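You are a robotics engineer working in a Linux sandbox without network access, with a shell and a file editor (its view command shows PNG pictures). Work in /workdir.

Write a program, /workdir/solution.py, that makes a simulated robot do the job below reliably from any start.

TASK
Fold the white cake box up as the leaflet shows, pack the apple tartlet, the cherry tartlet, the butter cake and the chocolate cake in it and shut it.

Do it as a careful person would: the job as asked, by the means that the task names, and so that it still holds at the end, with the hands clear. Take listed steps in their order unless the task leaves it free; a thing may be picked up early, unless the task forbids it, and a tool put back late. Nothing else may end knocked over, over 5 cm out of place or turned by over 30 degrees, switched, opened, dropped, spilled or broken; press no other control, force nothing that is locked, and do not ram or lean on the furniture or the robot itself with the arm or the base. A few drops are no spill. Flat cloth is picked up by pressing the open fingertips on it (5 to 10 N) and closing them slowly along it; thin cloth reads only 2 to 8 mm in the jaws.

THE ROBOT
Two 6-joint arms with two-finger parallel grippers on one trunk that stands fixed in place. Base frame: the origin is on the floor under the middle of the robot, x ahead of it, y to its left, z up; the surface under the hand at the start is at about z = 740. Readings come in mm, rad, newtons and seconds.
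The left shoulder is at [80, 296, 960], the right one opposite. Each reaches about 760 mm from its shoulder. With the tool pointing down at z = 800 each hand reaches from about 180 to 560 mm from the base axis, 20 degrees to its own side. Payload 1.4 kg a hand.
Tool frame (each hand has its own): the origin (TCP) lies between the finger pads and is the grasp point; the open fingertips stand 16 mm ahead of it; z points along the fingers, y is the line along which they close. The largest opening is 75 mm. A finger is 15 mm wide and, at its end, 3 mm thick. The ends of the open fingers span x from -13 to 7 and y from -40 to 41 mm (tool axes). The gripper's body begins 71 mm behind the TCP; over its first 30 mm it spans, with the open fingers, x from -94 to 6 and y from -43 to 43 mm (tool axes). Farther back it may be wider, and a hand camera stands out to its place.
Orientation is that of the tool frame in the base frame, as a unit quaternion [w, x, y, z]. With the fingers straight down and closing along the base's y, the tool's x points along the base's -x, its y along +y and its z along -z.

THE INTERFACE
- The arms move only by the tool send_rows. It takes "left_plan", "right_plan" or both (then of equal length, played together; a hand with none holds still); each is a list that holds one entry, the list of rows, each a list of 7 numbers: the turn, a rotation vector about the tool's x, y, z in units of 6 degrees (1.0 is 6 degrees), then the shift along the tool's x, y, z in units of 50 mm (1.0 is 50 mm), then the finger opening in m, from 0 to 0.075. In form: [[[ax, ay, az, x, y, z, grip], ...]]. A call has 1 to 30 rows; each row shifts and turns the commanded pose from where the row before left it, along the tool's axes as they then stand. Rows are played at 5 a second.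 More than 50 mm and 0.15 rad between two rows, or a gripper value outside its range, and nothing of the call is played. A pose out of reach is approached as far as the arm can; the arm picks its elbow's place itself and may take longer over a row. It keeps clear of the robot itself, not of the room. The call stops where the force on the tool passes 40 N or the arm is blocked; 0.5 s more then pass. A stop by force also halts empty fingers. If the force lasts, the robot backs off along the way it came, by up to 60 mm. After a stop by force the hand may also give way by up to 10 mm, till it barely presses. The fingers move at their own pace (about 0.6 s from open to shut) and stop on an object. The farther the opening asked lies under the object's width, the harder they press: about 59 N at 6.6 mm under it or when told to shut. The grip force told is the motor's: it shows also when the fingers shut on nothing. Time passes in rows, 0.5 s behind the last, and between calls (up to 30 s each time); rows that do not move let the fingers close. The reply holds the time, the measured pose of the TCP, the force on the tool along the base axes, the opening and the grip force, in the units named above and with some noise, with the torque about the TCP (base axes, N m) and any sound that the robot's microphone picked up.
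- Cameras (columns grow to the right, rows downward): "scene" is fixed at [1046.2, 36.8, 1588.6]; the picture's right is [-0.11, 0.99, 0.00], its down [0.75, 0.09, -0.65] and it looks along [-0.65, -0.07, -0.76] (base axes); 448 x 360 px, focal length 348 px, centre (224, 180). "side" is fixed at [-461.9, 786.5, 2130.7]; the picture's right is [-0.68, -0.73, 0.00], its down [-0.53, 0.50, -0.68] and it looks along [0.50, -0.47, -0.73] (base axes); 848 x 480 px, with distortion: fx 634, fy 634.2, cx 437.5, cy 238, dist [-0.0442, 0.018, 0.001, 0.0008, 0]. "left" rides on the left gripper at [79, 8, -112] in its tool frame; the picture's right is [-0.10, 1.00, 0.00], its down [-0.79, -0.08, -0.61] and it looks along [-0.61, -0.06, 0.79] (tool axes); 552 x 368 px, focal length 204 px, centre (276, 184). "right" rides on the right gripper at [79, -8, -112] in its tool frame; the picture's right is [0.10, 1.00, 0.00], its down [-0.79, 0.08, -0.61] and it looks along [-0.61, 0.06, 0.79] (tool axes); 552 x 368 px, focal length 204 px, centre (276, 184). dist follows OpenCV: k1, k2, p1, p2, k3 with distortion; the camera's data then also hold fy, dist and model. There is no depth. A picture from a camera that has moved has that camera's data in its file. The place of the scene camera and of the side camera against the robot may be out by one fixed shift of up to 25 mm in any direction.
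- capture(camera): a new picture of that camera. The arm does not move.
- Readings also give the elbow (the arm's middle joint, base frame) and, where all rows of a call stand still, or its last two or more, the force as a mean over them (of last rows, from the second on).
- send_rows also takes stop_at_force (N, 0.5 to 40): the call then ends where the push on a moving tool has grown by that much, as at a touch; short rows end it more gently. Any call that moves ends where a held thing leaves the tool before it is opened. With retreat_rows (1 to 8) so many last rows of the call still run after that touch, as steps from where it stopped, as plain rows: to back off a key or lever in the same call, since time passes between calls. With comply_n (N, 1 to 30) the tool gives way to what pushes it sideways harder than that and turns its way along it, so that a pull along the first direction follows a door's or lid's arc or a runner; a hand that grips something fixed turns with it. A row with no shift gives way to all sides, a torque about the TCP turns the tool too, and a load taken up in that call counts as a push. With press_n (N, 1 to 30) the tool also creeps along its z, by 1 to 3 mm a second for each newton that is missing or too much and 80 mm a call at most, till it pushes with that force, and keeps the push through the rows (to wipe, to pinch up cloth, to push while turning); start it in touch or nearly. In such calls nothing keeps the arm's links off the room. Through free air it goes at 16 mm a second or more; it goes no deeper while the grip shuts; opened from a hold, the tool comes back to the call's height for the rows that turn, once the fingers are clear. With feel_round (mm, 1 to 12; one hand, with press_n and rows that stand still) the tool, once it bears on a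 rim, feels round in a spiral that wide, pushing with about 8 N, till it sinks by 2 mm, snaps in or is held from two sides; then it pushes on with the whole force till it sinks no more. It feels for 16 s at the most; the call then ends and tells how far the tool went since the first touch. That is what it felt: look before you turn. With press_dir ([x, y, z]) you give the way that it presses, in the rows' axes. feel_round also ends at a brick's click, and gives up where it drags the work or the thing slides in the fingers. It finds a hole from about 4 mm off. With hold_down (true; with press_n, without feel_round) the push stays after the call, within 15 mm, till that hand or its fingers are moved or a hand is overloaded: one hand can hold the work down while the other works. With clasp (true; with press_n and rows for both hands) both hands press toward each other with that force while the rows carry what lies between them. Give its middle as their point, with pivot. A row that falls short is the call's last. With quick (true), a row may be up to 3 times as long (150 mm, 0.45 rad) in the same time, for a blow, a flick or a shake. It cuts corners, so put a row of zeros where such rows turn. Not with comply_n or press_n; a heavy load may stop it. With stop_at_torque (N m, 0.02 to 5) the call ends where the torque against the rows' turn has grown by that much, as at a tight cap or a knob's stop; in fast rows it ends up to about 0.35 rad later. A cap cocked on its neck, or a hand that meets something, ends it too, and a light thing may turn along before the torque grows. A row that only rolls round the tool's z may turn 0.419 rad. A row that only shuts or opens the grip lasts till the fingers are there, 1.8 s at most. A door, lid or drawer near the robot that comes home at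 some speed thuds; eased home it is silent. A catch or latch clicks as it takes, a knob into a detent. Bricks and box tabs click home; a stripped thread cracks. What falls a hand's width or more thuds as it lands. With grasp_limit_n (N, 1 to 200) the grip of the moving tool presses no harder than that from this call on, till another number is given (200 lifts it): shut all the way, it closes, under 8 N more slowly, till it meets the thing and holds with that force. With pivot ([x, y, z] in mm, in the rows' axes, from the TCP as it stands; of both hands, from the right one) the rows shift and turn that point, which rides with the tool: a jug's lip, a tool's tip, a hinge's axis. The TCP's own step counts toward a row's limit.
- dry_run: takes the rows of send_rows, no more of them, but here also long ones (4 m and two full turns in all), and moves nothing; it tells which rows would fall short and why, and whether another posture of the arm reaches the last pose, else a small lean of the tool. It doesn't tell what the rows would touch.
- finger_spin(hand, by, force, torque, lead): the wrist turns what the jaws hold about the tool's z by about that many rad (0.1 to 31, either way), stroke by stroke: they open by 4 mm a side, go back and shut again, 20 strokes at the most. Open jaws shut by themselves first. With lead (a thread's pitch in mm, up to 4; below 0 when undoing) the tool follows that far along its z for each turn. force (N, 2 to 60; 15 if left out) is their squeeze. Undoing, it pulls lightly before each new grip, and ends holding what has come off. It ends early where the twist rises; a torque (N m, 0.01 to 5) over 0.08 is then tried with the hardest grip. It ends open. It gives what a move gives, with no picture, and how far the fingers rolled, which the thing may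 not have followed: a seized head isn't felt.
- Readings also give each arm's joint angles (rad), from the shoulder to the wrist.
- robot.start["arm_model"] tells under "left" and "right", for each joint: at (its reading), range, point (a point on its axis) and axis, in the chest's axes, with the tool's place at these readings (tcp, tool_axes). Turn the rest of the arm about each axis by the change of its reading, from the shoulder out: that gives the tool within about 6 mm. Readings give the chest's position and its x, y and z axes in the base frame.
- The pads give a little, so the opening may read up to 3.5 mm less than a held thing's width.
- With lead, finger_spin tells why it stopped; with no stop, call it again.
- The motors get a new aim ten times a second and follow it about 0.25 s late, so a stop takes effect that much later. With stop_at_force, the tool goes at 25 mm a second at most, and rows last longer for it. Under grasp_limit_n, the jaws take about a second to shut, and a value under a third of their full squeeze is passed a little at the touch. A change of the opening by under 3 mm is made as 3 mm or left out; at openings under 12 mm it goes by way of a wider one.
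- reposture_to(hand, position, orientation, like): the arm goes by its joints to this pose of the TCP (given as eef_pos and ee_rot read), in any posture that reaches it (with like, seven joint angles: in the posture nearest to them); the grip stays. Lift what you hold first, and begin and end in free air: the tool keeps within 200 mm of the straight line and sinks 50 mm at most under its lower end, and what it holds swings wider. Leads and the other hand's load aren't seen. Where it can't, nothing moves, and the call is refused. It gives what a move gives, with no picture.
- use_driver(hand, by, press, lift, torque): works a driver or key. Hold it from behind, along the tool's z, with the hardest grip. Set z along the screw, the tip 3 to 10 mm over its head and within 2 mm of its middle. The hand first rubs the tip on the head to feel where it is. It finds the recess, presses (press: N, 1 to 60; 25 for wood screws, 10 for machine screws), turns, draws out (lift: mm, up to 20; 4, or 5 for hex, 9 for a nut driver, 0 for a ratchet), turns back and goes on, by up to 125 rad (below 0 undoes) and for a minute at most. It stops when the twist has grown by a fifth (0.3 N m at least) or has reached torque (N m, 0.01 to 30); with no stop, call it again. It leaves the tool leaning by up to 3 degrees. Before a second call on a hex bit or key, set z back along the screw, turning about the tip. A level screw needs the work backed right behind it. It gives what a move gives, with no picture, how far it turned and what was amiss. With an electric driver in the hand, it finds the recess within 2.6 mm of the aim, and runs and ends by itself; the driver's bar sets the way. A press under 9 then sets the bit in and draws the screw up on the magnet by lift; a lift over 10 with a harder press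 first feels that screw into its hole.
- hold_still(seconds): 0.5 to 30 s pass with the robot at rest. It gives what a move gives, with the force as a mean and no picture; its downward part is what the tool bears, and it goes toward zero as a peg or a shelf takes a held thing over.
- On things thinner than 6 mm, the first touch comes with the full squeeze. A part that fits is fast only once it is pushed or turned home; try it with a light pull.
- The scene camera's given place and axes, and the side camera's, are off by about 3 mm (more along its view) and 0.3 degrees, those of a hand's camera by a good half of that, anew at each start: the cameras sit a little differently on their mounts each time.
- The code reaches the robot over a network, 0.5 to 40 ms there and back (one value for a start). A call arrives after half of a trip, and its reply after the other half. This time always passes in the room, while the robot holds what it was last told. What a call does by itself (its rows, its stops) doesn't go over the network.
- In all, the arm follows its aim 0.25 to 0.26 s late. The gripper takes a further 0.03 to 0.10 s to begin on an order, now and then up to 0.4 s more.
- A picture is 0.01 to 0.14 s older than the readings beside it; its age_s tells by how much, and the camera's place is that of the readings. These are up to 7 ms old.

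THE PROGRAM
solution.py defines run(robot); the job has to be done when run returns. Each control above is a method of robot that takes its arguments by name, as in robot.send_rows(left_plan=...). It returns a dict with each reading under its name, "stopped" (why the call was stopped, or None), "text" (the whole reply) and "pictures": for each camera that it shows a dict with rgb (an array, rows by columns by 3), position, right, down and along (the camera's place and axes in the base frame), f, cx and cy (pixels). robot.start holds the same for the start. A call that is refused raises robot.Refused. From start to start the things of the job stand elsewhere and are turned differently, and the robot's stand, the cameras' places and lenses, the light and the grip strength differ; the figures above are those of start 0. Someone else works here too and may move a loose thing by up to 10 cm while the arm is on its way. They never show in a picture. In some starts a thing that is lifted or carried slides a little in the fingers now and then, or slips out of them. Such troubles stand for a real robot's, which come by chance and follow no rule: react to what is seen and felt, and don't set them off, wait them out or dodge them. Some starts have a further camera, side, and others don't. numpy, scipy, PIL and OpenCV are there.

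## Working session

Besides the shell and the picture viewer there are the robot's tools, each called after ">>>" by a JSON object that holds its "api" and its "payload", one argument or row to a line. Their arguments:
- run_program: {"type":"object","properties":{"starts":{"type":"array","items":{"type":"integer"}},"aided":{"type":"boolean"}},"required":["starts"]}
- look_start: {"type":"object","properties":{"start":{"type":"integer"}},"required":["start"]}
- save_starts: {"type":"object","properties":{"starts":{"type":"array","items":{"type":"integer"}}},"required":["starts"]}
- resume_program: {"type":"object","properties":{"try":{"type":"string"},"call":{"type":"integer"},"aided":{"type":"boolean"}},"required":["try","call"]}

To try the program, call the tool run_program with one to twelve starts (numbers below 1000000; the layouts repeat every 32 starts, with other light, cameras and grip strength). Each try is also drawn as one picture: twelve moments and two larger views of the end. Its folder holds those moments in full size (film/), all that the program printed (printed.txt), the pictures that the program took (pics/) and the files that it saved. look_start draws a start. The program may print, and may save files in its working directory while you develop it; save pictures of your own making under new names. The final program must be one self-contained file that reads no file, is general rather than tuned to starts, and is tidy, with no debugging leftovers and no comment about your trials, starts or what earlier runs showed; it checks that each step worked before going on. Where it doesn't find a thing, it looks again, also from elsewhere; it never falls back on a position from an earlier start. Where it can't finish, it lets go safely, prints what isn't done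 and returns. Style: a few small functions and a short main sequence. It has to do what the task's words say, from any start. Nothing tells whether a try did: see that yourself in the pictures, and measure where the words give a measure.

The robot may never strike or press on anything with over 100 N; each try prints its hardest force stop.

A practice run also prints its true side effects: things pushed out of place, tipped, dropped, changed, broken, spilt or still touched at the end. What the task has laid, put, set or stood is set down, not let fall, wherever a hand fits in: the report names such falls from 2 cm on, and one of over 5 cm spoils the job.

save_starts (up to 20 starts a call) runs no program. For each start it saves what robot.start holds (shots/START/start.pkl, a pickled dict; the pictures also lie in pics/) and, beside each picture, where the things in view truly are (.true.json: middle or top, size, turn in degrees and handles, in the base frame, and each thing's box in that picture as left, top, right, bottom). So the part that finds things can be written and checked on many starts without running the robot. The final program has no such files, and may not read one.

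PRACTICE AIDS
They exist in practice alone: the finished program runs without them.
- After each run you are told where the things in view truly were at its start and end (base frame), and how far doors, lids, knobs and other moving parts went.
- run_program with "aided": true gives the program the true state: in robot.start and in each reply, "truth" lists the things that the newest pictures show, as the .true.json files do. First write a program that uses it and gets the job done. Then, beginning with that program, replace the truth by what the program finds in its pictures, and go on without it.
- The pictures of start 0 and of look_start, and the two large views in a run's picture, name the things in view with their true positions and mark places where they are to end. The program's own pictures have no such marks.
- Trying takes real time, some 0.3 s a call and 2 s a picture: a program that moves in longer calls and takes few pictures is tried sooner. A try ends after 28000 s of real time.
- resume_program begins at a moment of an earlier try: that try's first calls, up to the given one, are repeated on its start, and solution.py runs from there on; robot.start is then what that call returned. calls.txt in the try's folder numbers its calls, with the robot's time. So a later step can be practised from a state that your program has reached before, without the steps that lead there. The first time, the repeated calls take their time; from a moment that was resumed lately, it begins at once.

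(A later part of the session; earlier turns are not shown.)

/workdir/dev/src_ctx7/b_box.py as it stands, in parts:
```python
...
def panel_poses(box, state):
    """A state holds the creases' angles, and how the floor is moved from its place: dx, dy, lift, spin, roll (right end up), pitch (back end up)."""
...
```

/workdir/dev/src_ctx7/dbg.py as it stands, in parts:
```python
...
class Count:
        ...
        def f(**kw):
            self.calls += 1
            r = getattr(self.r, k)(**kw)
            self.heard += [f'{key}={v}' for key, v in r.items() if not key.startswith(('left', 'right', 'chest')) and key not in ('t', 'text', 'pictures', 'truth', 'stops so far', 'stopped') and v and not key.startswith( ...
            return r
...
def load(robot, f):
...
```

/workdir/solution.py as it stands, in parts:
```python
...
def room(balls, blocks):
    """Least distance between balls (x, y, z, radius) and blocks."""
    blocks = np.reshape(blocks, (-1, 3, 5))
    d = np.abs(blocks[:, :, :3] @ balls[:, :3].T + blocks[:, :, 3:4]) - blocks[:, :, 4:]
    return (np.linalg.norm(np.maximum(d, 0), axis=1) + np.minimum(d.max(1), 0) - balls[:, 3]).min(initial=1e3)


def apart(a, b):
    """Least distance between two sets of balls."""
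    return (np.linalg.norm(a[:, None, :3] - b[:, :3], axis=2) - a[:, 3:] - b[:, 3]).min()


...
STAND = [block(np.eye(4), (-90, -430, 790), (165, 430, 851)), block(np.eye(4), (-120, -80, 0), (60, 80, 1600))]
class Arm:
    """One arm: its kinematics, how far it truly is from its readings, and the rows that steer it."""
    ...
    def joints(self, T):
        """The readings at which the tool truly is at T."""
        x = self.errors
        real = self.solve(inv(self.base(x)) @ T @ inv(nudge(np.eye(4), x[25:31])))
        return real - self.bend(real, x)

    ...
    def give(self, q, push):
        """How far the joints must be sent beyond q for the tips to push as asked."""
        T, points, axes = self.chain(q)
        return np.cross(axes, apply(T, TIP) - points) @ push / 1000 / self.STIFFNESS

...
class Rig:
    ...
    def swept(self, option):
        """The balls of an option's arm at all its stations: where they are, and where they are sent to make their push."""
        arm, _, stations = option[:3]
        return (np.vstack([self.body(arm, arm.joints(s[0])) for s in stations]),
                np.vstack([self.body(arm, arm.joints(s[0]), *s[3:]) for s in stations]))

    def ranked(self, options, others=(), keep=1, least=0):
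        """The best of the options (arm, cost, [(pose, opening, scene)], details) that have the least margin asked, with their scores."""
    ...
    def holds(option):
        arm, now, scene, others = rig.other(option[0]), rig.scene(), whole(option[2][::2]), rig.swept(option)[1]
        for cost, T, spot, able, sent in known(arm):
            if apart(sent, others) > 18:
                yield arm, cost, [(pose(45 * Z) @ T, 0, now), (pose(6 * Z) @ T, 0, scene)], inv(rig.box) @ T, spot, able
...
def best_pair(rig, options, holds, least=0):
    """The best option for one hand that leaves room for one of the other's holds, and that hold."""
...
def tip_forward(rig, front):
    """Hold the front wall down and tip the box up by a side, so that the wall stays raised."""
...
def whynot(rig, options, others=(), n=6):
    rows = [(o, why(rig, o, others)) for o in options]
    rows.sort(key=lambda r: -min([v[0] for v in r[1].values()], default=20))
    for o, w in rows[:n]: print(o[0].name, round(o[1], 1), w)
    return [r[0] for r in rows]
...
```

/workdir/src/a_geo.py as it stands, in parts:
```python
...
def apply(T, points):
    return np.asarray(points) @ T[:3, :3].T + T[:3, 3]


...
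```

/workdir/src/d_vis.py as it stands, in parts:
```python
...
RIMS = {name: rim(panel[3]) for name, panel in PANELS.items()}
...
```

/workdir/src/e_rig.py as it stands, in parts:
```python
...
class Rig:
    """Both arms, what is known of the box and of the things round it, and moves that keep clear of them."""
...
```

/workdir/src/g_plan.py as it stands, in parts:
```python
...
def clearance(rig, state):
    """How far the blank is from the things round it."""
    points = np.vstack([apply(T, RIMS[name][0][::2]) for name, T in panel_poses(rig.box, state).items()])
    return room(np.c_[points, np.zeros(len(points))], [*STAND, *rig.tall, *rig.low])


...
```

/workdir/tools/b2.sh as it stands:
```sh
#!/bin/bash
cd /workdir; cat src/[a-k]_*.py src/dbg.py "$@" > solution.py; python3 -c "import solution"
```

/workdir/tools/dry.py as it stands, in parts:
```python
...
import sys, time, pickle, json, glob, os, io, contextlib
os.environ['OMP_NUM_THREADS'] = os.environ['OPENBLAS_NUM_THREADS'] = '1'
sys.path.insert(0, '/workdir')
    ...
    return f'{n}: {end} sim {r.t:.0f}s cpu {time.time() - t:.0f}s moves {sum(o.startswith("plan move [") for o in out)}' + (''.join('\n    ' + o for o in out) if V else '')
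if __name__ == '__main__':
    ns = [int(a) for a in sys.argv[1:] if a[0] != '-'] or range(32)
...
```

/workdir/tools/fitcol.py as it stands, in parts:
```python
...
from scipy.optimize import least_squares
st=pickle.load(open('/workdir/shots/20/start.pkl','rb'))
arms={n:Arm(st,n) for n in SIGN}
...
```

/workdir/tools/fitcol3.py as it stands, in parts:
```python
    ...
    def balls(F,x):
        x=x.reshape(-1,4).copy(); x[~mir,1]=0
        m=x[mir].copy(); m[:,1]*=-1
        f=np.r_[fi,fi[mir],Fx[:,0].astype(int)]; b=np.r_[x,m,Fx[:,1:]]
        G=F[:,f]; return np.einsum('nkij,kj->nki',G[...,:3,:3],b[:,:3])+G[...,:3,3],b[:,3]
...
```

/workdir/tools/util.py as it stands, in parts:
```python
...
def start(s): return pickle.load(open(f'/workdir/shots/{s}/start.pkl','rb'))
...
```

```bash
                ways += [(min(score, 12) + 2 * other - lean / 10, take, put) for other, put in rig.ranked(sets, least=least)]
        if ways:
            plans.append((rig.low, *max(ways, key=lambda way: way[0])[1:]))
            inside.append(plans[-1][2][3])
    rig.low = boards
    return len(plans) == len(outside) and plans


def take(rig, option):
    """Come over a cake, look where it is till the hand is right above it, grip it lightly and lift it."""
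    arm, _, ((above, *_), _, (T, *_)), top = option
    rig.make_room(rig.other(arm))
    rig.travel(arm, above, 75)
    shift, off = np.zeros(3), np.full(3, 9)
    for _ in range(3):
        if np.linalg.norm(off) > 6:
            rig.go(arm, pose(shift + 32 * Z) @ T, step=10)
            view = rig.snap(arm); note_cake(rig, view, top)
            off = min((seen - top - shift for seen, *_ in view.cakes(top, top[2])), key=np.linalg.norm, default=np.full(3, 99)); log('  cake off', off)
            if np.linalg.norm(off) > 25:
                raise Trouble('a cake is not where it was')
            shift += off
    T = pose(shift) @ T
    rig.move(arm, [pose(up * Z) @ T for up in (32, 26, 20, 14, 9, 5, 2, 0)]); peek(rig, 'round', arm)
    rig.move(arm, [T] * 3, 0, grasp_limit_n=3.5); peek(rig, 'gripped', arm)
    if not 40 < arm.width < 58:
        raise Trouble('missed a cake')
    arm.load, arm.source = np.c_[apply(inv(T), top + shift + CAKE), np.full(len(CAKE), 9)], T
    rig.go(arm, pose(shift) @ above, step=8); peek(rig, 'lifted', arm)


def carry(rig, arm, T):
    """Take a cake straight across if that way is free."""
    scene, others = rig.scene(), rig.body(rig.other(arm))
    if all(rig.margin(arm, arm.joints(P), arm.width, scene, others, P) > 0 for P in line(arm.true(arm.aim), T, 20)):
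        rig.go(arm, T, step=20)
    else:
        rig.travel(arm, T)


def set_down(rig, arm, T):
    rig.move(arm, [pose(up * Z) @ T for up in (54, 47, 40, 33, 26, 19, 12, 7, 3, 1, 0, -1)]); peek(rig, 'set', arm)
    arm.load = NO_LOAD
    rig.move(arm, [T] * 3 + line(T, pose(60 * Z) @ T, 8), 60, grasp_limit_n=200); peek(rig, 'left', arm)


def pack(rig, _):
    """Set each cake that is still outside on a free part of the box's floor, and count them again."""
    log('plan cakes', *rig.cakes)
    if len(rig.cakes) < 4:
        raise Trouble('not all four cakes are to be seen')
    inside, outside = packed(rig)
    plans, box = arrange(rig, 'pack the cakes', lambda least: packing(rig, inside, outside, least), [(405, -20, -70)]), rig.box
    for rig.low, grasp, (arm, _, stations, berth) in plans:
        log('plan pack', arm.name, grasp[3].round(), apply(inv(box), berth).round(), 'lean', np.degrees(np.arccos(-stations[0][0][2, 2])))
        take(rig, grasp)
        carry(rig, arm, rig.box @ inv(box) @ stations[0][0])
        rig.look(arm); peek(rig, 'over', arm)
        set_down(rig, arm, rig.box @ inv(box) @ stations[-1][0]); log('   cakes', true_cakes(rig))
    survey(rig)
    rig.angles['cakes'] = len(packed(rig)[0])
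E
cat > src/j_shut.py <<'E'


LID = 'back', 'lid', 'flap', 'right wing', 'left wing', 'right back ear', 'left back ear'
BEAK = turn(X, 45) @ np.c_[Y, X, -Z]


def cupping(state, lean, flip):
    """The open hand with one fingertip on the lid and, once that is well over, the other behind the back wall: pose, opening, lever."""
    F = panel_poses(np.eye(4), state)['lid']
    lever, angle = np.interp(state['back'] + state['lid'], (95, 140), (118, 58)), np.radians(max(state['lid'], 55))
    span = 58 * np.sin(angle) + 2, 58 * np.cos(angle) + 15
    R = turn(X, -np.degrees(np.arctan2(span[1], span[0]))) @ facing(Y, -Z, lean, flip)
    width = np.hypot(*span) + np.interp(state['lid'], (45, 55), (5, 0))
    return tool_at(apply(F, [0, 120.7 + lever, -SKIN - 5 * abs(R[2, 0])]), R, TIP - flip * width / 2 * Y), width, lever


def shutting(rig, states):
    """Ways to bring the lid over."""
    scenes = {k: rig.scene(LID, **states[k]) for k in np.linspace(0, len(states) - 1, 8).astype(int)}
    for arm, lean, flip in itertools.product(rig.arms, (0, -12, 12, -24, 24), (1, -1)):
        stations = [(*cupping(states[k], lean, flip)[:2], scenes[k]) for k in scenes]
        stations = [(pose([0, 30, up]) @ stations[0][0], *stations[0][1:]) for up in (45, 0)] + stations
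        yield arm, abs(lean) / 3, [(rig.box @ T, *rest) for T, *rest in stations], (lean, flip)


def poking(state, rest):
    """The shut fingers, set steeper than they rest, with their foremost corner against the flap."""
    F = panel_poses(np.eye(4), state)['flap']
    return tool_at(apply(F, [0, 259 + 30, -SKIN]), rest[:3, :3] @ turn(Y, -20), [6, 0, 16])


def tucking(rig, lids, flaps):
    """Ways for the shut fingers to lie on the front wall while the lid comes over, and then to push the flap in."""
    scenes = [rig.scene(DOUBLE, **state) for state in lids[::5]]
    for arm, swivel in itertools.product(rig.arms, (0, 10, -10, 20, -20)):
        T = tool_at([0, -70.5, 48], turn(Z, swivel) @ BEAK, [-10, 0, 10])
        stations = [(pose([0, -20, 40]) @ T, scenes[0])] + [(pose(6 * Z) @ T, scene) for scene in scenes]
        stations += [(poking(state, T), rig.scene(('lid', 'flap', *DOUBLE), **state)) for state in flaps[::5]]
        yield arm, abs(swivel) / 4, [(rig.box @ T, 0, scene) for T, scene in stations], T


def bring_over(rig, arm, style, lids):
    """Push the back wall up and the lid over, with as much force as the fingertip turns out to need."""
    first, width, _ = cupping(lids[0], *style)
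    steer(rig, arm, [(pose([0, y, z]) @ first, NO_PUSH, width) for y, z in ((30, 30), (30, 15), (30, 0), (20, 0), (10, 0))])
    more = 0
    for part in [*np.array_split(lids, 4), lids[-1:]]:
        rows = []
        for state in part:
            T, width, lever = cupping(state, *style)
            normal = panel_poses(np.eye(4), state)['lid'][:3, 2]
            moment = 180 * min(1, 0.2 + (state['back'] + state['lid'] - lids[0]['back'] - lids[0]['lid']) / 40)
            rows.append((T, (moment / (lever + 47 * (state['back'] < 90)) + more) * normal, width))
        steer(rig, arm, rows)
        more += 0.6 * arm.lag(rig.box[:3, :3] @ normal)
    rig.angles = lids[-1]; peek(rig, f'over {more:.1f}', arm)


def feed_in(rig, arm, style, helper, rest, flaps, down):
    """One hand pushes the flap in while the other lowers the lid, till the flap is behind the front wall."""
    first, B, more = poking(flaps[0], rest), rig.box[:3, :3], np.zeros(3)
    rig.travel(helper, rig.box @ pose([0, -10, 25]) @ first)
    steer(rig, helper, [(pose([0, -by, 2.5 * by]) @ first, NO_PUSH) for by in (7, 4, 2)]); peek(rig, 'touch', helper)
    for part in [*np.array_split(flaps, 4), flaps[-1:], *np.array_split(down, 4)]:
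        rows = {arm: [], helper: []}
        for state in part:
            frames = panel_poses(np.eye(4), state)
            poke = 0.093 * (state['flap'] - flaps[0]['flap']) * frames['flap'][:3, 2] + more
            T, width, _ = cupping({**state, 'back': 90, 'lid': state['back'] + state['lid'] - 92}, *style)
            push = 2 * frames['lid'][:3, 2]
            push[1] = min(push[1], -0.7 * poke[1])
            rows[arm].append((rig.box @ T, width, B @ push))
            rows[helper].append((rig.box @ poking(state, rest), 0, B @ poke))
        rig.together({hand: tuple(zip(*rows[hand])) for hand in rows})
        more += [0, *(0.5 * helper.lag(B @ way) for way in (Y, Z))]; peek(rig, 'flap', helper)
    (T, width, _), fade = cupping({'back': 90, 'lid': 79}, *style), (0.6, 0.3, 0, 0, 0, 0)
    rig.together({arm: ([rig.box @ T] * 6, width, [B @ [0, -1 - 3 * part, -4] for part in fade]),
                  helper: ([rig.box @ pose([0, -y, 2]) @ poking(down[-1], rest) for y in (0, 2, 5, 12, 20, 30)], 0, np.outer(fade, B @ poke))}); peek(rig, 'out', helper)


def shut(rig, _):
    """Bring the lid over while the box is held by its front wall, feed the flap in and press the lid home."""
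    lids = sweep({'lid': 0, **rig.angles}, {'back': 90, 'lid': max(8, rig.angles.get('lid', 0))}, {'lid': 57}, step=4)
    flaps = sweep(lids[-1], {'back': 85, 'lid': 64, 'flap': 103}, step=4)
    down = sweep(flaps[-1], {'lid': 81, 'flap': 102}, step=2)
    plan = lambda least: best_pair(rig, shutting(rig, lids + down), lambda _: tucking(rig, lids, flaps + down), least)
    (arm, _, stations, style), (helper, _, posts, rest) = arrange(rig, 'shut the lid', plan, [(390, 0, 0)])
    rig.make_room(arm)
    rig.travel(helper, *posts[0][:2])
    rig.look(helper)
    steer(rig, helper, [(pose(up * Z) @ rest, NO_PUSH) for up in (30, 20, 12, 6, 2)] + [(rest, -force * Z) for force in (2, 5, 8, 10)]); peek(rig, 'holding', helper)
    rig.travel(arm, *stations[0][:2])
    bring_over(rig, arm, style, lids)
    steer(rig, helper, [(rest, -5 * Z)] + [(pose([0, y, z]) @ rest, NO_PUSH) for y, z in ((0, 0), (0, 5), (-15, 8), (-30, 8), (-45, 8))])
    feed_in(rig, arm, style, helper, rest, [lids[-1], *flaps[1:]], down)
    T = pose([0, 16, 2]) @ rest
    rig.go(helper, rig.box @ pose([0, -45, 45]) @ T)
    steer(rig, helper, [(pose([0, y, z]) @ T, -force * Z) for y, z, force in (
        (-20, 45, 0), (0, 45, 0), (0, 35, 0), (0, 26, 1), (0, 18, 3), (0, 10, 4), (0, 4, 5), (0, 0, 7), (0, 0, 12))]); peek(rig, 'home', helper)
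    rig.go(arm, backed(arm.true(arm.aim), 50), 75)
    rig.wait(8)
    steer(rig, helper, [(pose(z * Z) @ T, -force * Z) for z, force in ((0, 8), (0, 4), (0, 0), (5, 0), (15, 0), (30, 0), (50, 0))]); peek(rig, 'shut', helper)
    rig.angles.update(back=88, lid=93, flap=86)
    survey(rig, ['lid', 'back'])
E
cat > src/k_main.py <<'E'


RAISED, UPRIGHT = 5.5, 76
SIDES, WINGS = ([f'{hand} {kind}' for hand in SIGN] for kind in ('side', 'wing'))
# The steps in the leaflet's order: what to do, to which part, and how far that part has got when it is done.
STEPS = [*((pry, side, RAISED) for side in SIDES), *((bend, side, UPRIGHT) for side in SIDES),
         *((tuck, f'{hand} {end} ear', UPRIGHT) for hand in SIGN for end in ('front', 'back')),
         (tip_forward, 'front', 12), (roll_over, 'inner', 85),
         *((pry, wing, RAISED) for wing in WINGS), *((bend, wing, UPRIGHT) for wing in WINGS),
         (fold_flap, 'flap', 35), (pack, 'cakes', 4), (shut, 'lid', 85)]
LOOSE = {'inner': CHAIN, 'flap': LID[:3], 'cakes': (), 'lid': LID[:3]}


def withdraw(rig):
    """Let go of everything without harm; a cake goes back where it came from."""
    for arm in sorted(rig.arms, key=lambda arm: arm is rig.holder):
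        with contextlib.suppress(Trouble):
            if len(arm.load):
                carry(rig, arm, pose(54 * Z) @ arm.source)
                set_down(rig, arm, arm.source)
            elif arm.true()[2, 3] < TABLE + 170:
                release(rig, arm, min(75, arm.width + 24), grasp_limit_n=200)
    rig.holder, rig.angles = None, {name: a for name, a in rig.angles.items() if name not in MOVES}


def run(robot):
    rig, tries, loose = Rig(robot), collections.Counter(), ()
    work(rig, tries, loose)


def work(rig, tries, loose):
    left = lambda: [step for step in STEPS if rig.angles.get(step[1], 0) < step[2]]
    while left() and tries[left()[0]] < 5:
        action, part, _ = step = left()[0]
        try:
            if loose is not None:
                survey(rig, loose)
                loose = None
                continue
            tries[step] += 1; log('STEP', action.__name__, part, rig.reply['t'] if 't' in rig.reply else ''); save(rig, f'{sum(tries.values()):02d}')
            action(rig, part)
        except Trouble as trouble:
            log('TROUBLE', trouble)
            tries[step] += loose is not None
            loose = LOOSE.get(part, [part])
            withdraw(rig)
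    with contextlib.suppress(Trouble):
        rig.clear()
    for action, part, _ in left():
        print('Not done:', action.__name__.replace('_', ' '), part)
E
python3 - <<'E'
def sub(f, a, b):
    s = open(f).read(); assert s.count(a) == 1, (f, a, s.count(a)); open(f, 'w').write(s.replace(a, b))
sub('src/a_geo.py', 'import itertools\n', 'import functools\nimport itertools\n')
sub('src/c_arm.py', '''    def hear(self, reply):''', '''    def leaning(self, place, lean, yaw, way=0):
        """The orientation for fingers at a place, turned by yaw, that lean toward the arm's base or by way beside it."""
        away = np.degrees(np.arctan2(*(place - self.point[0])[1::-1]))
        return turn(turn(Z, away + way) @ Y, -lean) @ turn(Z, away + yaw) @ DOWN

    def hear(self, reply):''')
sub('src/f_find.py', '''    home = unit((arm.point[0] - target) * [1, 1, 0])
    sight, scene''', '''    sight, scene''')
sub('src/f_find.py', '''        R = turn(np.cross(Z, home), lean) @ turn(Z, yaw + more + np.degrees(np.arctan2(-home[1], -home[0]))) @ DOWN
''', '''        R = arm.leaning(target, lean, yaw + more)
''')
sub('src/e_rig.py', '''    def clear(self):
        """Park both arms, first the one that has a free way."""
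        for arm in self.arms:
            with contextlib.suppress(Trouble):
                self.park(arm)
        for arm in self.arms:
            self.park(arm)
''', '''    def make_room(self, arm):
        """Park an arm; if the other is in its way, that one first."""
        try:
            self.park(arm)
        except Trouble:
            self.park(self.other(arm))
            self.park(arm)

    def clear(self):
        for arm in self.arms:
            self.make_room(arm)
''')
E
cat > dev/main.py <<'E'
def run(robot):
    work(Rig(Count(robot)), collections.Counter(), ())
E
sed -i 's/\[a-h\]_/[a-k]_/' tools/b2.sh; python3 - <<'E'
s=open('/workdir/tools/dry.py').read()
s=s.replace("def hold_still(self, seconds): self.t += seconds; return {}","def hold_still(self, seconds): self.t += seconds; return {}\n    def hear(self, *a): pass")
s=s.replace("self.reply = {'heard': 'click, click'}; self.heard = 'click, click'","self.reply = {}; self.clicks += 2")
s=s.replace("S.Rig.play = play\n","S.Rig.play = play\nS.Rig.hear = lambda *a: None\n")
s=s.replace("    S.Rig.look = lambda *a, **k: Blind\n","    S.Rig.look = lambda *a, **k: Blind\n    S.Rig.confirm = lambda rig, arm, panel, *a: rig.angles.update({panel: {7: 9}.get(rig.angles[panel], min(rig.angles[panel], 87 if 'side' in panel else 96))})\n")
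s=s.replace("        if rig.table is None: rig.place = r.place\n","        if rig.table is None: rig.place = r.place\n        Fake.rig = rig; rig.reply = {}; rig.clear()\n")
s=s.replace("if str(a[0]).startswith(('plan', 'TROUBLE')) else None","if str(a[0]).startswith(('plan', 'TROUBLE')) else None\n    def withdraw(rig): raise S.Trouble(out[-1][8:] + ' after ' + ' '.join(([o for o in out if o.startswith('plan')] or ['-'])[-1].split('(')[0].split()[1:]) + f' at {rig.place.round()}')\n    S.withdraw = withdraw")
open('/workdir/tools/dry.py','w').write(s)
E
tools/b2.sh dev/main.py; time python3 tools/dry.py -v 20 5
```

```text
20: TROUBLE no free way for the right arm after pry up the right side at [ 403.   38. -104.] sim 33s cpu 2s moves 0
    plan pry up the right side ('left', 0.0) ('right', 1.0)
    TROUBLE no free way for the right armmultiprocessing.pool.RemoteTraceback: 
"""
Traceback (most recent call last):
  File "/workdir/tools/dry.py", line 81, in one
    with contextlib.redirect_stdout(text): S.run(r)
                                           ~~~~~^^^
  File "/workdir/solution.py", line 1557, in run
    work(Rig(Count(robot)), collections.Counter(), ())
    ~~~~^^^^^^^^^^^^^^^^^^^^^^^^^^^^^^^^^^^^^^^^^^^^^^
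  File "/workdir/solution.py", line 1447, in work
    action(rig, part)
    ~~~~~~^^^^^^^^^^^
  File "/workdir/solution.py", line 1294, in pack
    plans, box = arrange(rig, 'pack the cakes', lambda least: packing(rig, inside, outside, least), [(405, -20, -70)]), rig.box
                 ~~~~~~~^^^^^^^^^^^^^^^^^^^^^^^^^^^^^^^^^^^^^^^^^^^^^^^^^^^^^^^^^^^^^^^^^^^^^^^^^^^^^^^^^^^^^^^^^^^^^^
  File "/workdir/solution.py", line 889, in arrange
    log('plan', what, *[(o[0].name, round(o[1], 1)) for o in found if len(o) > 2])
                         ^^^^^^^^^
AttributeError: 'list' object has no attribute 'name'
"""

The above exception was the direct cause of the following exception:

Traceback (most recent call last):
  File "/workdir/tools/dry.py", line 88, in <module>
    for line in p.imap(one, ns): print(line, flush=True)
                ~~~~~~^^^^^^^^^
AttributeError: 'list' object has no attribute 'name'

real	5m39.089s
user	5m37.305s
sys	0m0.095s
```

```bash
cd /workdir && cat > tools/maps.py <<'E'
"""python3 tools/maps.py [-y=a,b,c] [-w=from,to,step] [-l=least] step[:part]...  feasibility over places"""
import sys, os, pickle
os.environ['OMP_NUM_THREADS'] = os.environ['OPENBLAS_NUM_THREADS'] = '1'
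sys.path.insert(0, '/workdir')
import numpy as np, solution as S
from multiprocessing import Pool
opt = {a[1]: [int(v) for v in a[3:].split(',')] for a in sys.argv[1:] if a[0] == '-'}
YS, YAWS, LEAST, XS = opt.get('y', [-100, -50, 0, 50, 100]), range(*opt.get('w', [-180, 180, 15])), opt.get('l', [2])[0], range(*opt.get('x', [300, 541, 30]))
REST = {'pry': 9, 'bend': 87, 'tuck': 91, 'tip_forward': 21, 'roll_over': 90, 'fold_flap': 54, 'pack': 4}
class Got(Exception): pass
def setup(name):
    class R: start = pickle.load(open('/workdir/shots/20/start.pkl', 'rb'))
    rig = S.Rig(R); act, _, part = name.partition(':'); S.log = lambda *a: None
    rig.cakes = [np.array([x, y, 766.]) for x, y in ((400, 300), (450, 380), (400, -280), (350, -350))]
    for action, p, _ in S.STEPS:
        if action.__name__ == act and p.startswith(part.replace('_', ' ')): break
        rig.angles[p] = 96 if 'wing' in p and action is S.bend else REST[action.__name__]
        if action is S.roll_over: rig.angles.update(front=90, top=90)
        if action is S.fold_flap: rig.angles.update(back=40)
    def arrange(rig, what, plan, wishes): raise Got(plan)
    S.arrange = arrange
    try: action(rig, p)
    except Got as g: return rig, g.args[0]
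def row(args):
    name, yaw = args; rig, plan = setup(name); out = []
    for y in YS:
        s = ''
        for x in XS:
            rig.place = np.array([x, y, yaw], float)
            s += ' ' if S.clearance(rig, rig.angles) < 0 or min(S.apply(T, S.RIMS[n][0])[:, 0].min() for n, T in S.panel_poses(rig.box, rig.angles).items()) < 130 else (lambda f: '.' if not f else '#' if len(f[0]) < 4 else f[0][0].name[0].upper() if f[0][1] + f[1][1] < 6 else f[0][0].name[0])(plan(LEAST))
        out.append(s)
    return f'{yaw:5d} ' + '|'.join(out)
if __name__ == '__main__':
    with Pool(2) as p:
        cols = [[n.ljust(6 + len(YS) * (len(XS) + 1) - 1)] + p.map(row, [(n, w) for w in YAWS]) for n in sys.argv[1:] if n[0] != '-']
    print('x', list(XS), 'y', YS)
    for r in zip(*cols): print('   '.join(r))
E
time python3 tools/maps.py -y=-80,0,80 -w=-180,180,15 pry bend tip_forward roll_over
```

```text
x [300, 330, 360, 390, 420, 450, 480, 510, 540] y [-80, 0, 80]
pry                                   bend                                  tip_forward                           roll_over                          
 -180 ..rRR....|..rrr....|..lLl....    -180 ....rLLr.|.........|....lRRl.    -180 ..rr.....|.........|.........    -180 ..LLLLlll|.L....LLL|..LL.....
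 -165 ..llll...|..lllll..|..LLLll..    -165 ..rrRRrr.|..rrRRRRr|..rrr.Rrr    -165 ...rrrrrr|..rrrrrr.|.........    -165 L....LLl.|LLLLL....|...LLLL..
 -150  lLLlllll| lLLlllll| lLLLLlll    -150 .rrrRRRrr|.rrRRRRRR|.rrRRRRRR    -150 .........|.......rr|....rrr..    -150 .LLL.....|..LLLLL..|.L...L...
 -135  LLLLllll| LLLLLLll| LLLLLLll    -135  rRRRRRrr| rrRRRRRr| rrRRRRRR    -135  ........| ........| ........    -135  ........| ...LL...| ..LL....
 -120  LLLLLlll| LLLLLLLl| LLLLLLLl    -120  rRRRRRRr| RRRRRRRR| rRRRRRRR    -120  ........| .....l..| .....L..    -120  ...ll...| ...L....| ........
 -105  LLLLLLll| LLLLLLLl| LLLLLLLL    -105  RRRRRrrr| RRRRRRRR| rRRRRRRr    -105  ........| .....l..| .....L..    -105  ........| ........| ........
  -90  LLLLLLLl| LLLLLLLL| LLLLLLLL     -90  RRRRRrrr| RRRRRRrr| RrrRRrrr     -90  ........| ........| ........     -90 .........|.........|.........
  -75  LLLLLLLl| LLLLLLLL| LLLLLLLL     -75  rRRRRrrr| rRRRrrrr| RrRrrrrr     -75  .....R..| .....r..| ........     -75  ........| ........| ........
  -60  LLLLLLLL| LLLLLLLL| LLLLLLLl     -60  rrRrrrrr| rRrrrrrr| rrrrrrrr     -60  .....R..| .....r..| ........     -60  ........| ...R....| ...rr...
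  -45  LLLLLLL.| LLLLLLLL| LLLLLLl.     -45  rrrrrrrr| rrrrrrrr| rrrrrrrr     -45  ........| ........| ........     -45  ..RR....| ...RR...| ........
  -30  lLLLLLL.| lLLLLLl.| lLLLLl..     -30 rrrrrrr..|rrrrrrr..|rrrrrrr..     -30 ....lll..|.......ll|.........     -30 .R...R...|..RRRRR..|.RRR.....
  -15 ..lLLLLl.|..lLLLl..|..lLLl...     -15 rrrrr....|rrrrr....|rrrr.....     -15 .........|..llllll.|...llllll     -15 ...RRRR..|RRRRR....|R....RRr.
    0 ...rllll.|...Lll...|...lrrrr.       0 rrr......|.ll......|lll......       0 .........|.........|..ll.....       0 ..RR.....|.R....RRR|..RRRRrrr
   15  .rRRr...| .rRRRR..| .rRRRrr.      15  lll.....| llll....| llll....      15  ........| ........| ........      15  ........| ....RRRR| .RR.....
   30   RRRRr..|  RRRRRr.|  RRRRRR.      30   lllll..|  lllll..|  lllll..      30   .......|  .......|  .......      30   .......|  .......|  .......
   45    RRRRr.|   RRRRRR|   RRRRr.      45    llllll|   llllll|   llllll      45    ......|   ......|   ......      45    ......|   ......|   ......
   60     RRRRr|    RRRRR|    RRRRR      60     lllll|    lllll|    lllll      60     .....|    .....|    .....      60     .....|    .....|    .....
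   75      RRRR|     RRRR|     RRRr      75      llll|     llll|     Llll      75      ....|     ....|     ....      75      ....|     ....|     ....
   90      RRRR|     RRRR|     RRRr      90      Llll|     llll|     llll      90      ....|     ....|     ....      90      ....|     ....|     ....
  105      RRRR|     RRRr|     RRrr     105      LLLl|     LLLL|     llll     105      ....|     ....|     ....     105      ....|     ....|     ....
  120     RRRRr|    RRRRr|    RRrrr     120     LLLLL|    LLLLL|    LLLLl     120     .....|    .....|    .....     120     .....|    .....|    .....
  135    RRRRrr|   RRRRrr|   RRrrrr     135    LLLLLL|   LLLLLl|   LLLLll     135    ......|   ......|   ......     135    ......|   ......|   ......
  150   RRRRrrr|  RRRrrrr|  RRrrrrr     150   llLLLLL|  llLLLLL|  lLLLLl.     150   .......|  .......|  .......     150   .......|  .......|  .......
  165  .rRRrr..| rrrrrr..| rrrrr...     165  .lll.lll| .lllLLLl| .llLLll.     165  ........| ........| ........     165  .LL.....| ....LLLL| ........
real	3m5.358s
user	5m27.343s
sys	0m3.830s
```

```bash
cd /workdir && cat > tools/pair.py <<'E'
"""python3 tools/pair.py step x,y,yaw ...: why a pair is hard"""
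import sys; sys.path.insert(0, '/workdir/tools')
from maps import *
from solution import *
rig, plan = setup(sys.argv[1])
def spy(rig, options, holds, least):
    options = list(options); print(' alone:'); whynot(rig, options, n=3)
    best = []
    for score, o in rig.ranked(options, least=-5)[:16]:
        hs = [h for h in holds(o) if h[0] is not o[0]]; own = rig.swept(o)
        if not best: print(' holds:'); whynot(rig, hs, n=2)
        for other, h in rig.ranked(hs, least=-5):
            b, s = rig.swept(h); parts = np.array([score + o[1], other + h[1], apart(b, own[0]) - 15, apart(s, own[1]) - 18, room(s, STAND) - 18])
            best.append((parts.min(), o[0].name, o[1], h[1], parts, h[3][:3, 3] if isinstance(h[3], np.ndarray) else '', h[2][1][0][:3, 2], o[2][1][0][:3, 2]))
    print(' pairs (own, hold, apart, sent apart, sent stand):')
    for b in sorted(best, key=lambda b: -b[0])[:4]: print('  ', b[1], round(b[2], 1), round(b[3], 1), *b[4:])
S.best_pair = spy
for a in sys.argv[2:]:
    if a[0] != '-': rig.place = np.array(eval(a), float); print(a); plan(0)
E
python3 tools/pair.py tip_forward 420,0,-90 450,0,-90; python3 tools/pair.py roll_over 420,0,-90; grep -h "plan\|pinched\|tipped" runs/029_start20/log.txt runs/028_start20/log.txt runs/03[0-6]_start20/log.txt | cut -c1-200 | head -20
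```

```text
420,0,-90
 alone:
right 0.0 {}
left 0.0 {}
right 0.0 {}
 holds:
left 0.0 {}
left 4.1 {'stand': (18, 1)}
 pairs (own, hold, apart, sent apart, sent stand):
   left 0.0 3.5 [ 15.5  13.1 -26.6 -28.1 -28.2] [   3.5 -110.3   18. ] [ 0.2  0.3 -0.9] [ 0.2 -0.1 -1. ]
   right 0.0 3.5 [ 15.5  13.1 -26.6 -27.9 -28.2] [  -3.5 -110.3   18. ] [ 0.2 -0.3 -0.9] [ 0.2  0.1 -1. ]
   right 0.0 1.7 [ 20.    0.8 -33.4 -29.4 -28.6] [  -4.8 -107.3   19.2] [ 0.  -0.3 -0.9] [ 0.5  0.  -0.9]
   left 0.0 1.7 [ 20.    0.8 -33.5 -29.4 -28.6] [   4.8 -107.3   19.2] [ 0.   0.3 -0.9] [ 0.5 -0.  -0.9]
450,0,-90
 alone:
right 0.0 {}
right 0.0 {}
right 0.0 {}
 holds:
left 4.0 {}
left 1.0 {}
 pairs (own, hold, apart, sent apart, sent stand):
   right 0.0 3.5 [ 20.   -1.3  -8.2 -11.2  -6.4] [ -45.4 -112.1   18.8] [ 0.3 -0.1 -0.9] [-0.   0.1 -1. ]
   left 0.0 3.5 [ 20.   -1.3  -8.3 -11.3  -6.3] [  45.4 -112.1   18.8] [ 0.3  0.1 -0.9] [ 0.  -0.1 -1. ]
   left 0.0 5.9 [ 20.   20.   -3.2  -6.2 -11.7] [  45.8 -115.1   16.7] [ 0.6  0.1 -0.8] [ 0.  -0.1 -1. ]
   left 0.0 5.9 [ 15.5  20.   -5.4  -8.4 -11.7] [  45.8 -115.1   16.7] [ 0.6  0.1 -0.8] [ 0.2 -0.1 -1. ]
420,0,-90
 alone:
left 7.5 {'stand': (-18, 1), 'body-things': (7, 1), 'fing-things': (20, 1)}
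right 7.5 {'stand': (-18, 1), 'body-things': (7, 1), 'fing-things': (20, 1)}
left 0.0 {'stand': (-19, 1), 'body-things': (6, 1)}
 pairs (own, hold, apart, sent apart, sent stand):
plan tip the box forward left 0.0 hold (0, -106)
 189 pinched off [-0.5  1.1  0.8] [ 0.2 -0.  -0.6] F [-1.2 -1.6  1. ] w 2.2 50.4 | [392.  -3. 742. -81.   0.] lbe=92.3 lfe=91.6 ls=80.4 rbe=92.1 rfe=91.0 rs=88.4 stopped=stopped in row 7 (right hand):
 191 tipped off [1.9 0.1 5.9] [ 0.4 -0.7 -1.3] F [-0.6 -0.3  2.5] w 2.2 50.3 | [367. -11. 799. -81.  46.] fro=41.1 lbe=92.3 lfe=90.8 ls=78.9 rbe=92.1 rfe=90.3 rs=88.4 top=3.6 stops so far=1, the harde
plan move [387.   1. -81.] [420 -25 -90]
plan move the box right 0.0 hold None
 207 pinched off [-0.3  2.6  1. ] [ 0.  -0.3  0. ] F [-0.2 -1.1  0. ] w 2.2 50.2 | [388.  -7. 742. -81.   0.] fro=20.1 lbe=92.3 lfe=90.8 ls=80.4 rbe=92.1 rfe=90.3 rs=89.2 stops so far=1, the hardest a
plan roll the front wall over right 3.8 hold (10, 42)
plan raise the front wall right 8.5 hold (-45, 20)
plan roll the inner wall over right 6.2 hold (-45, 20)
plan move [387.   1. -81.] [420 -25 -90]
plan move the box right 0.0 hold None
 207 pinched off [-0.8  2.7  1.1] [-0.   0.3  0.1] F [-0.1 -0.6  0.8] w 2.2 50.2 | [388.  -7. 742. -81.   0.] fro=20.1 lbe=92.2 lfe=90.8 ls=80.4 rbe=92.1 rfe=90.3 rs=88.5
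plan roll the front wall over left 3.8 hold (-10, 42)
plan move [387.   1. -81.] [420   0 -70]
plan move the box right 0.0 hold None
 207 pinched off [0.9 2.  0.2] [-0.1 -0.4 -0.2] F [-0.4 -0.5  0.9] w 2.2 50.2 | [389.  -7. 742. -81.   0.] fro=20.0 lbe=92.2 lfe=90.8 ls=80.4 rbe=92.1 rfe=90.3 rs=89.1
plan roll the front wall over right 7.5 hold (10, 42)
plan move [387.   1. -81.] [420   0 -70]
plan move the box right 0.0 hold None
 207 pinched off [-0.3  2.1  0.2] [ 0.1 -0.1  0.5] F [-0.5 -0.3  1.2] w 2.2 50.2 | [388.  -7. 742. -80.   0.] fro=20.1 lbe=92.2 lfe=90.8 ls=80.4 rbe=92.1 rfe=90.3 rs=89.0
```

```bash
cd /workdir && for r in 028 029; do grep -c . runs/${r}_start20/log.txt; grep -n "SHORT\|meet" runs/${r}_start20/log.txt | cut -c1-250; done; grep -l "tip the box" runs/*/log.txt; cat > /tmp/t.py <<'E'
import sys, importlib.util; sys.path[:0]=['/workdir']
import numpy as np, pickle, solution as N
sp=importlib.util.spec_from_file_location('O','/workdir/runs/029_start20/solution.py'); O=importlib.util.module_from_spec(sp); sp.loader.exec_module(O)
O.log=lambda *a:None
rig=O.load(None,'027_start20/left_back_ear'); rig.holder=None; print(rig.place)
class G(Exception): pass
def prep(rig, what, ways, spots=(), force=15, wish=None): raise G(O.best_pair(rig, ways(), spots, force), force)
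O.prepare=prep
try: O.tip_forward(rig)
except G as g: (o,h),force=g.args
print(o[0].name,h[0].name,h[4], o[2][1][0][:3,2], h[2][1][0][:3,2],force)
st=pickle.load(open('/workdir/shots/20/start.pkl','rb')); a,b=N.Arm(st,o[0].name),N.Arm(st,h[0].name); a.errors=o[0].errors; b.errors=h[0].errors
qh=b.joints(h[2][1][0]); H=b.balls(qh,0)[3]; Hs=b.balls(qh+b.give(qh,-force*N.Z),0)[3]
for s in o[2]:
    B=a.balls(a.joints(s[0]),0)[3]; D=lambda H:(np.linalg.norm(B[:,None,:3]-H[:,:3],axis=2)-B[:,3:]-H[:,3])
    print(round(D(H).min(),1),np.unravel_index(D(H).argmin(),D(H).shape), round(D(Hs).min(),1), np.unravel_index(D(Hs).argmin(),D(H).shape))
print(N.room(Hs,N.STAND))
E
python3 /tmp/t.py; sed -n 1,60p tools/fitcol3.py; ls -la runs/*/*.pkl | grep -v "look\|cake" | awk '{print $9}' | tr '\n' ' '
```

```text
24
35
3:STOP right None ["row 11 (row 11: the arm would meet the robot's body; short by 19.0 mm and 0.052 rad)"]
4:STOP right None ["row 8 (row 8: the arm would meet the robot's body; short by 6.0 mm and 0.017 rad)"]
runs/029_start20/log.txt
[387.9   1.  -80. ]
import sys; sys.path.insert(0,'/workdir')
from solution import *
from scipy.optimize import least_squares
pairs,body=pickle.load(open('/tmp/col.pkl','rb'))
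def frames(T,P,w):
    across=unit(np.cross(Z,(P[3]-P[0])*[1,1,0]))
    fr=lambda o,x:pose(o,np.c_[unit(x),across,np.cross(unit(x),across)])
    return np.array([fr(P[3],P[3]-P[2]),fr(P[3],P[4]-P[3]),T])
FA=np.array([frames(*p[0],p[2][0]) for p in pairs]);FB=np.array([frames(*p[1],p[2][1]) for p in pairs]);FC=np.array([frames(*b[0],b[1]) for b in body])
def fit(init,fixed):
    I=np.array(init,float); fi=I[:,0].astype(int); mir=(I[:,2]!=0); Fx=np.array(fixed,float)
    def balls(F,x):
        x=x.reshape(-1,4).copy(); x[~mir,1]=0
        m=x[mir].copy(); m[:,1]*=-1
        f=np.r_[fi,fi[mir],Fx[:,0].astype(int)]; b=np.r_[x,m,Fx[:,1:]]
        G=F[:,f]; return np.einsum('nkij,kj->nki',G[...,:3,:3],b[:,:3])+G[...,:3,3],b[:,3]
    def smin(D,t):
        m=D.min(1); return m-t*np.log(np.exp(-(D-m[:,None])/t).sum(1))
    def res(x,t):
        a,r=balls(FA,x);b,_=balls(FB,x)
        D=(np.linalg.norm(a[:,:,None]-b[:,None],axis=3)-r[:,None]-r).reshape(len(a),-1)
        c,_=balls(FC,x); d=np.stack([c[...,0]-165,np.abs(c[...,2]-820.5)-30.5],-1)
        E=np.linalg.norm(np.maximum(d,0),axis=2)+np.minimum(d.max(2),0)-r
        return np.r_[smin(D,t),0.5*smin(E,t),(x-I[:,1:].ravel())*0.05]
    x=I[:,1:].ravel()
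    for t in (4,0.5):
        r=least_squares(res,x,args=(t,),loss='soft_l1',f_scale=5,max_nfev=40); x=r.x
    print(np.percentile(r.fun[:len(FA)],[0,2,25,50,75,98,100]),np.percentile(2*r.fun[len(FA):len(FA)+len(FC)],[0,2,25,50,75,98,100]))
    print([(int(f),*map(int,b.round())) for f,b in zip(fi,x.reshape(-1,4))])
links=[(1,70,0,0,34),(1,60,0,70,30),(1,83,0,72,30),(1,0,0,0,48),(0,-32,0,8,41),(0,-97,0,30,36),(0,-162,0,37,42),(0,-232,0,30,60)]
fit([(2,85,0,-115,15),(2,-50,0,-135,35),(2,-70,35,-60,30),(2,-20,35,-55,30),(2,-10,20,0,25)],links)
fit([(2,85,0,-115,15),(2,-50,0,-135,35),(2,-45,20,-55,55),(2,-10,20,0,25)],links)
fit([(2,85,0,-115,15),(2,-50,0,-135,35),(2,-70,35,-60,30),(2,-20,35,-55,30),(2,-10,20,0,25),(2,-50,20,-20,25),(2,40,0,-110,10)],links)
runs/005_start20/log.pkl runs/005_start8/log.pkl runs/007_start20/cal.pkl runs/010_start20/hold.pkl runs/012_start20/end.pkl runs/013_start20/lift.pkl runs/013_start20/under.pkl runs/014_start20/cal.pkl runs/014_start20/foldleft.pkl runs/014_start20/foldright.pkl runs/014_start20/liftleft.pkl runs/014_start20/liftright.pkl runs/014_start20/pryleft.pkl runs/014_start20/pryright.pkl runs/015_start20/pry.pkl runs/016_start20/pry.pkl runs/017_start20/pry.pkl runs/018_start20/down.pkl runs/018_start20/fold.pkl runs/018_start20/free.pkl runs/018_start20/scoop.pkl runs/019_start20/fold.pkl runs/019_start20/lift.pkl runs/019_start20/pinched.pkl runs/021_start20/fold.pkl runs/024_start10/bentl.pkl runs/024_start10/bentr.pkl runs/024_start10/cal.pkl runs/024_start10/priedl.pkl runs/024_start10/priedr.pkl runs/024_start11/bentl.pkl runs/024_start11/bentr.pkl runs/024_start11/cal.pkl runs/024_start11/priedl.pkl runs/024_start11/priedr.pkl runs/024_start17/bentl.pkl runs/024_start17/bentr.pkl runs/024_start17/cal.pkl runs/024_start17/priedl.pkl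 runs/024_start17/priedr.pkl runs/024_start20/bentl.pkl runs/024_start20/bentr.pkl runs/024_start20/cal.pkl runs/024_start20/priedl.pkl runs/024_start20/priedr.pkl runs/025_start20/left_back_ear.pkl runs/025_start20/left_front_ear.pkl runs/025_start20/right_back_ear.pkl runs/025_start20/right_front_ear.pkl runs/027_start20/left_back_ear.pkl runs/027_start20/left_front_ear.pkl runs/027_start20/right_back_ear.pkl runs/027_start20/right_front_ear.pkl runs/028_start20/locked.pkl runs/028_start20/raised.pkl runs/029_start20/locked.pkl runs/029_start20/raised.pkl runs/031_start20/down.pkl runs/031_start20/locked.pkl runs/032_start20/probe.pkl runs/034_start20/down.pkl runs/034_start20/locked.pkl runs/035_start20/pressed.pkl runs/036_start20/pressed.pkl runs/037_start20/priedl.pkl runs/037_start20/priedr.pkl runs/038_start20/bentl.pkl runs/038_start20/bentr.pkl runs/039_start20/flap.pkl runs/040_start20/atflap.pkl runs/040_start20/behind.pkl runs/040_start20/entered.pkl runs/040_start20/flap.pkl runs/041_start20/entered.pkl runs/044_start2/cal.pkl runs/044_start2/views020.pkl runs/044_start26/cal.pkl runs/044_start26/views021.pkl runs/044_start7/cal.pkl runs/044_start7/views019.pkl Traceback (most recent call last):
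  File "/tmp/t.py", line 9, in <module>
    try: O.tip_forward(rig)
         ~~~~~~~~~~~~~^^^^^
  File "/workdir/runs/029_start20/solution.py", line 885, in tip_forward
    grasp = prepare(rig, 'tip the box forward', ways, list(itertools.product((0, -45, 45), (-97, -106))), 24, (420, 0, -90))
  File "/tmp/t.py", line 7, in prep
    def prep(rig, what, ways, spots=(), force=15, wish=None): raise G(O.best_pair(rig, ways(), spots, force), force)
                                                              ^^^^^^^^^^^^^^^^^^^^^^^^^^^^^^^^^^^^^^^^^^^^^^^^^^^^^^
G: ([], 24)

During handling of the above exception, another exception occurred:

Traceback (most recent call last):
  File "/tmp/t.py", line 10, in <module>
    except G as g: (o,h),force=g.args
                   ^^^^^
ValueError: not enough values to unpack (expected 2, got 0)
```

```bash
cd /workdir && python3 tools/pair.py roll_over 450,0,-90 470,0,-90 440,0,-75 460,0,-75 | grep -v "^left\|^right"; grep -n "plan\|rolled\|behind\|SHORT\|STOP" runs/03[1-6]_start20/log.txt | cut -c1-210
```

```text
450,0,-90
 alone:
 holds:
 pairs (own, hold, apart, sent apart, sent stand):
   right 7.5 1.8 [ 9.1 -0.2  3.1  1.9 48.9] [-38.2  43.9  19.3] [-0.2 -0.6 -0.8] [ 0.1  0.5 -0.9]
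   left 7.5 1.8 [ 9.1 -0.2  3.1  1.9 48.9] [38.2 43.9 19.3] [-0.2  0.6 -0.8] [ 0.1 -0.5 -0.9]
   left 7.5 1.8 [  9.1  13.8  -7.6 -11.7  48.9] [38.2 21.9 19.3] [-0.2  0.6 -0.8] [ 0.1 -0.5 -0.9]
   right 7.5 1.8 [  9.1  13.8  -7.6 -11.7  48.9] [-38.2  21.9  19.3] [-0.2 -0.6 -0.8] [ 0.1  0.5 -0.9]
470,0,-90
 alone:
 holds:
 pairs (own, hold, apart, sent apart, sent stand):
   right 7.5 1.8 [20.   1.2  2.6  1.5 48.9] [-38.2  43.7  19.3] [-0.1 -0.6 -0.8] [ 0.1  0.5 -0.9]
   left 7.5 1.8 [20.   1.2  2.6  1.5 48.9] [38.2 43.7 19.3] [-0.1  0.6 -0.8] [ 0.1 -0.5 -0.9]
   left 7.5 1.8 [ 20.   13.4  -7.5 -11.5  48.9] [38.2 21.7 19.3] [-0.1  0.6 -0.8] [ 0.1 -0.5 -0.9]
   right 7.5 1.8 [ 20.   13.4  -7.5 -11.5  48.9] [-38.2  21.7  19.3] [-0.1 -0.6 -0.8] [ 0.1  0.5 -0.9]
440,0,-75
 alone:
 holds:
 pairs (own, hold, apart, sent apart, sent stand):
   right 7.5 1.0 [10.1 -0.1  1.   4.3 48.9] [ 4.6 42.6 18.4] [ 0.1 -0.3 -0.9] [-0.   0.5 -0.9]
   right 7.5 4.3 [10.1  0.3  0.8 -2.2 48.9] [22.2 25.6 17.1] [-0.2 -0.6 -0.8] [-0.   0.5 -0.9]
   right 7.5 1.0 [10.1 -1.3 -4.9 -5.4 48.9] [ 5.4 23.8 18.6] [-0.1 -0.3 -0.9] [-0.   0.5 -0.9]
   right 7.5 1.0 [ 10.1   2.6  -5.1 -10.   48.9] [ 5.8 39.5 19.5] [ 0.3 -0.2 -0.9] [-0.   0.5 -0.9]
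460,0,-75
 alone:
 holds:
 pairs (own, hold, apart, sent apart, sent stand):
   right 7.5 1.0 [20.  -0.4 -0.1  3.3 48.9] [ 4.6 42.4 18.4] [ 0.1 -0.3 -0.9] [-0.   0.5 -0.9]
   left 7.5 1.8 [ 8.4 15.3 -7.4 -3.8 48.9] [38.4 41.7 19.3] [-0.2  0.6 -0.8] [ 0.2 -0.5 -0.9]
   right 7.5 1.0 [ 20.    1.8  -5.4 -10.1  48.9] [ 5.9 39.4 19.5] [ 0.3 -0.2 -0.9] [-0.   0.5 -0.9]
   left 7.5 1.8 [  8.4   2.7 -11.4 -10.7  48.9] [38.4 19.7 19.3] [-0.2  0.6 -0.8] [ 0.2 -0.5 -0.9]
runs/031_start20/log.txt:1:plan move [387.   1. -81.] [420 -25 -90]
runs/031_start20/log.txt:2:plan move the box right 0.0 hold None
runs/031_start20/log.txt:8:plan roll the front wall over left 3.8 hold (-10, 42)
runs/031_start20/log.txt:12: 220 behind off [-3.2 -0.2 -4.4] [-0.   0.2 -0.6] F [-0.7 -0.6  0.7] w 12.1 0.0 | [419. -27. 741. -90.   0.] fro=20.0 lbe=92.2 lfe=90.8 ls=80.4 rbe=92.1 rfe=90.3 rs=88.2
runs/031_start20/log.txt:13:SHORT left row 16 (row 16: the arm would meet the other arm; short by 5.0 mm
runs/031_start20/log.txt:14: 222 rolled off [-5.1 -6.4  2. ] [-0.8  0.9 -0.2] F [-2.2 -6.4  5.2] w 11.7 0.1 | [419. -27. 741. -90.   0.] fro=43.0 inn=11.5 lbe=92.2 lfe=90.8 ls=80.4 rbe=92.1 rfe=90.3 rs=88.2 top
runs/031_start20/log.txt:15:SHORT left row 1 (row 1: the arm would meet the other arm; short by 49.0 mm
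runs/031_start20/log.txt:18:SHORT left row 1 (row 1: the arm would meet the other arm; short by 50.0 mm
runs/031_start20/log.txt:20:SHORT left row 1 (row 1: the arm would meet the other arm; short by 50.0 mm
runs/031_start20/log.txt:22:SHORT left row 1 (row 1: the arm would meet the other arm; short by 47.0 mm
runs/033_start20/log.txt:1:plan move [387.   1. -81.] [420   0 -70]
runs/033_start20/log.txt:2:plan move the box right 0.0 hold None
runs/033_start20/log.txt:8:plan roll the front wall over right 7.5 hold (10, 42)
runs/033_start20/log.txt:11: 219 behind off [ 0.1 -3.2 -2.1] [-0.4 -0.2 -0.5] F [1.  0.2 0.8] w 12.1 0.1 | [422.  -6. 741. -70.   0.] fro=19.9 lbe=92.2 lfe=90.8 ls=80.4 rbe=92.1 rfe=90.3 rs=88.8
runs/033_start20/log.txt:12: 222 rolled off [-1.1  0.  -5.9] [0.7 0.2 0.7] F [-1.   2.8  4.3] w 48.6 1.4 | [422.  -6. 741. -70.   0.] fro=86.9 inn=30.0 lbe=92.2 lfe=91.0 ls=90.8 rbe=92.1 rfe=89.4 rs=89.6 top=92
runs/033_start20/log.txt:13:STOP right stopped in row 10 (right hand): the held thing left the tool; the commanded pose is now the measured one
runs/034_start20/log.txt:1:plan move [387.   1. -81.] [420   0 -70]
runs/034_start20/log.txt:2:plan move the box right 0.0 hold None
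runs/034_start20/log.txt:8:plan roll the front wall over right 7.5 hold (10, 42)
runs/034_start20/log.txt:11: 219 behind off [ 0.8 -3.3 -2. ] [-0.3 -0.1  0.2] F [-0.2 -0.6 -0.1] w 12.1 0.1 | [423.  -5. 741. -70.   0.] fro=20.0 lbe=92.2 lfe=90.8 ls=80.4 rbe=92.1 rfe=90.3 rs=88.8
runs/034_start20/log.txt:12: 222 rolled off [-1.1  0.2 -6.2] [0.7 0.1 1.3] F [-1.4  3.9  4.8] w 48.6 1.5 | [423.  -5. 741. -70.   0.] fro=86.9 inn=30.0 lbe=92.2 lfe=90.9 ls=90.7 rbe=92.1 rfe=89.4 rs=89.6 top=92
runs/034_start20/log.txt:13:STOP right stopped in row 10 (right hand): the held thing left the tool; the commanded pose is now the measured one
runs/034_start20/log.txt:16:STOP right stopped in row 4 (right hand): the held thing left the tool; the commanded pose is now the measured one
runs/034_start20/log.txt:19:STOP right stopped in row 2 (right hand): the held thing left the tool; the commanded pose is now the measured one
```

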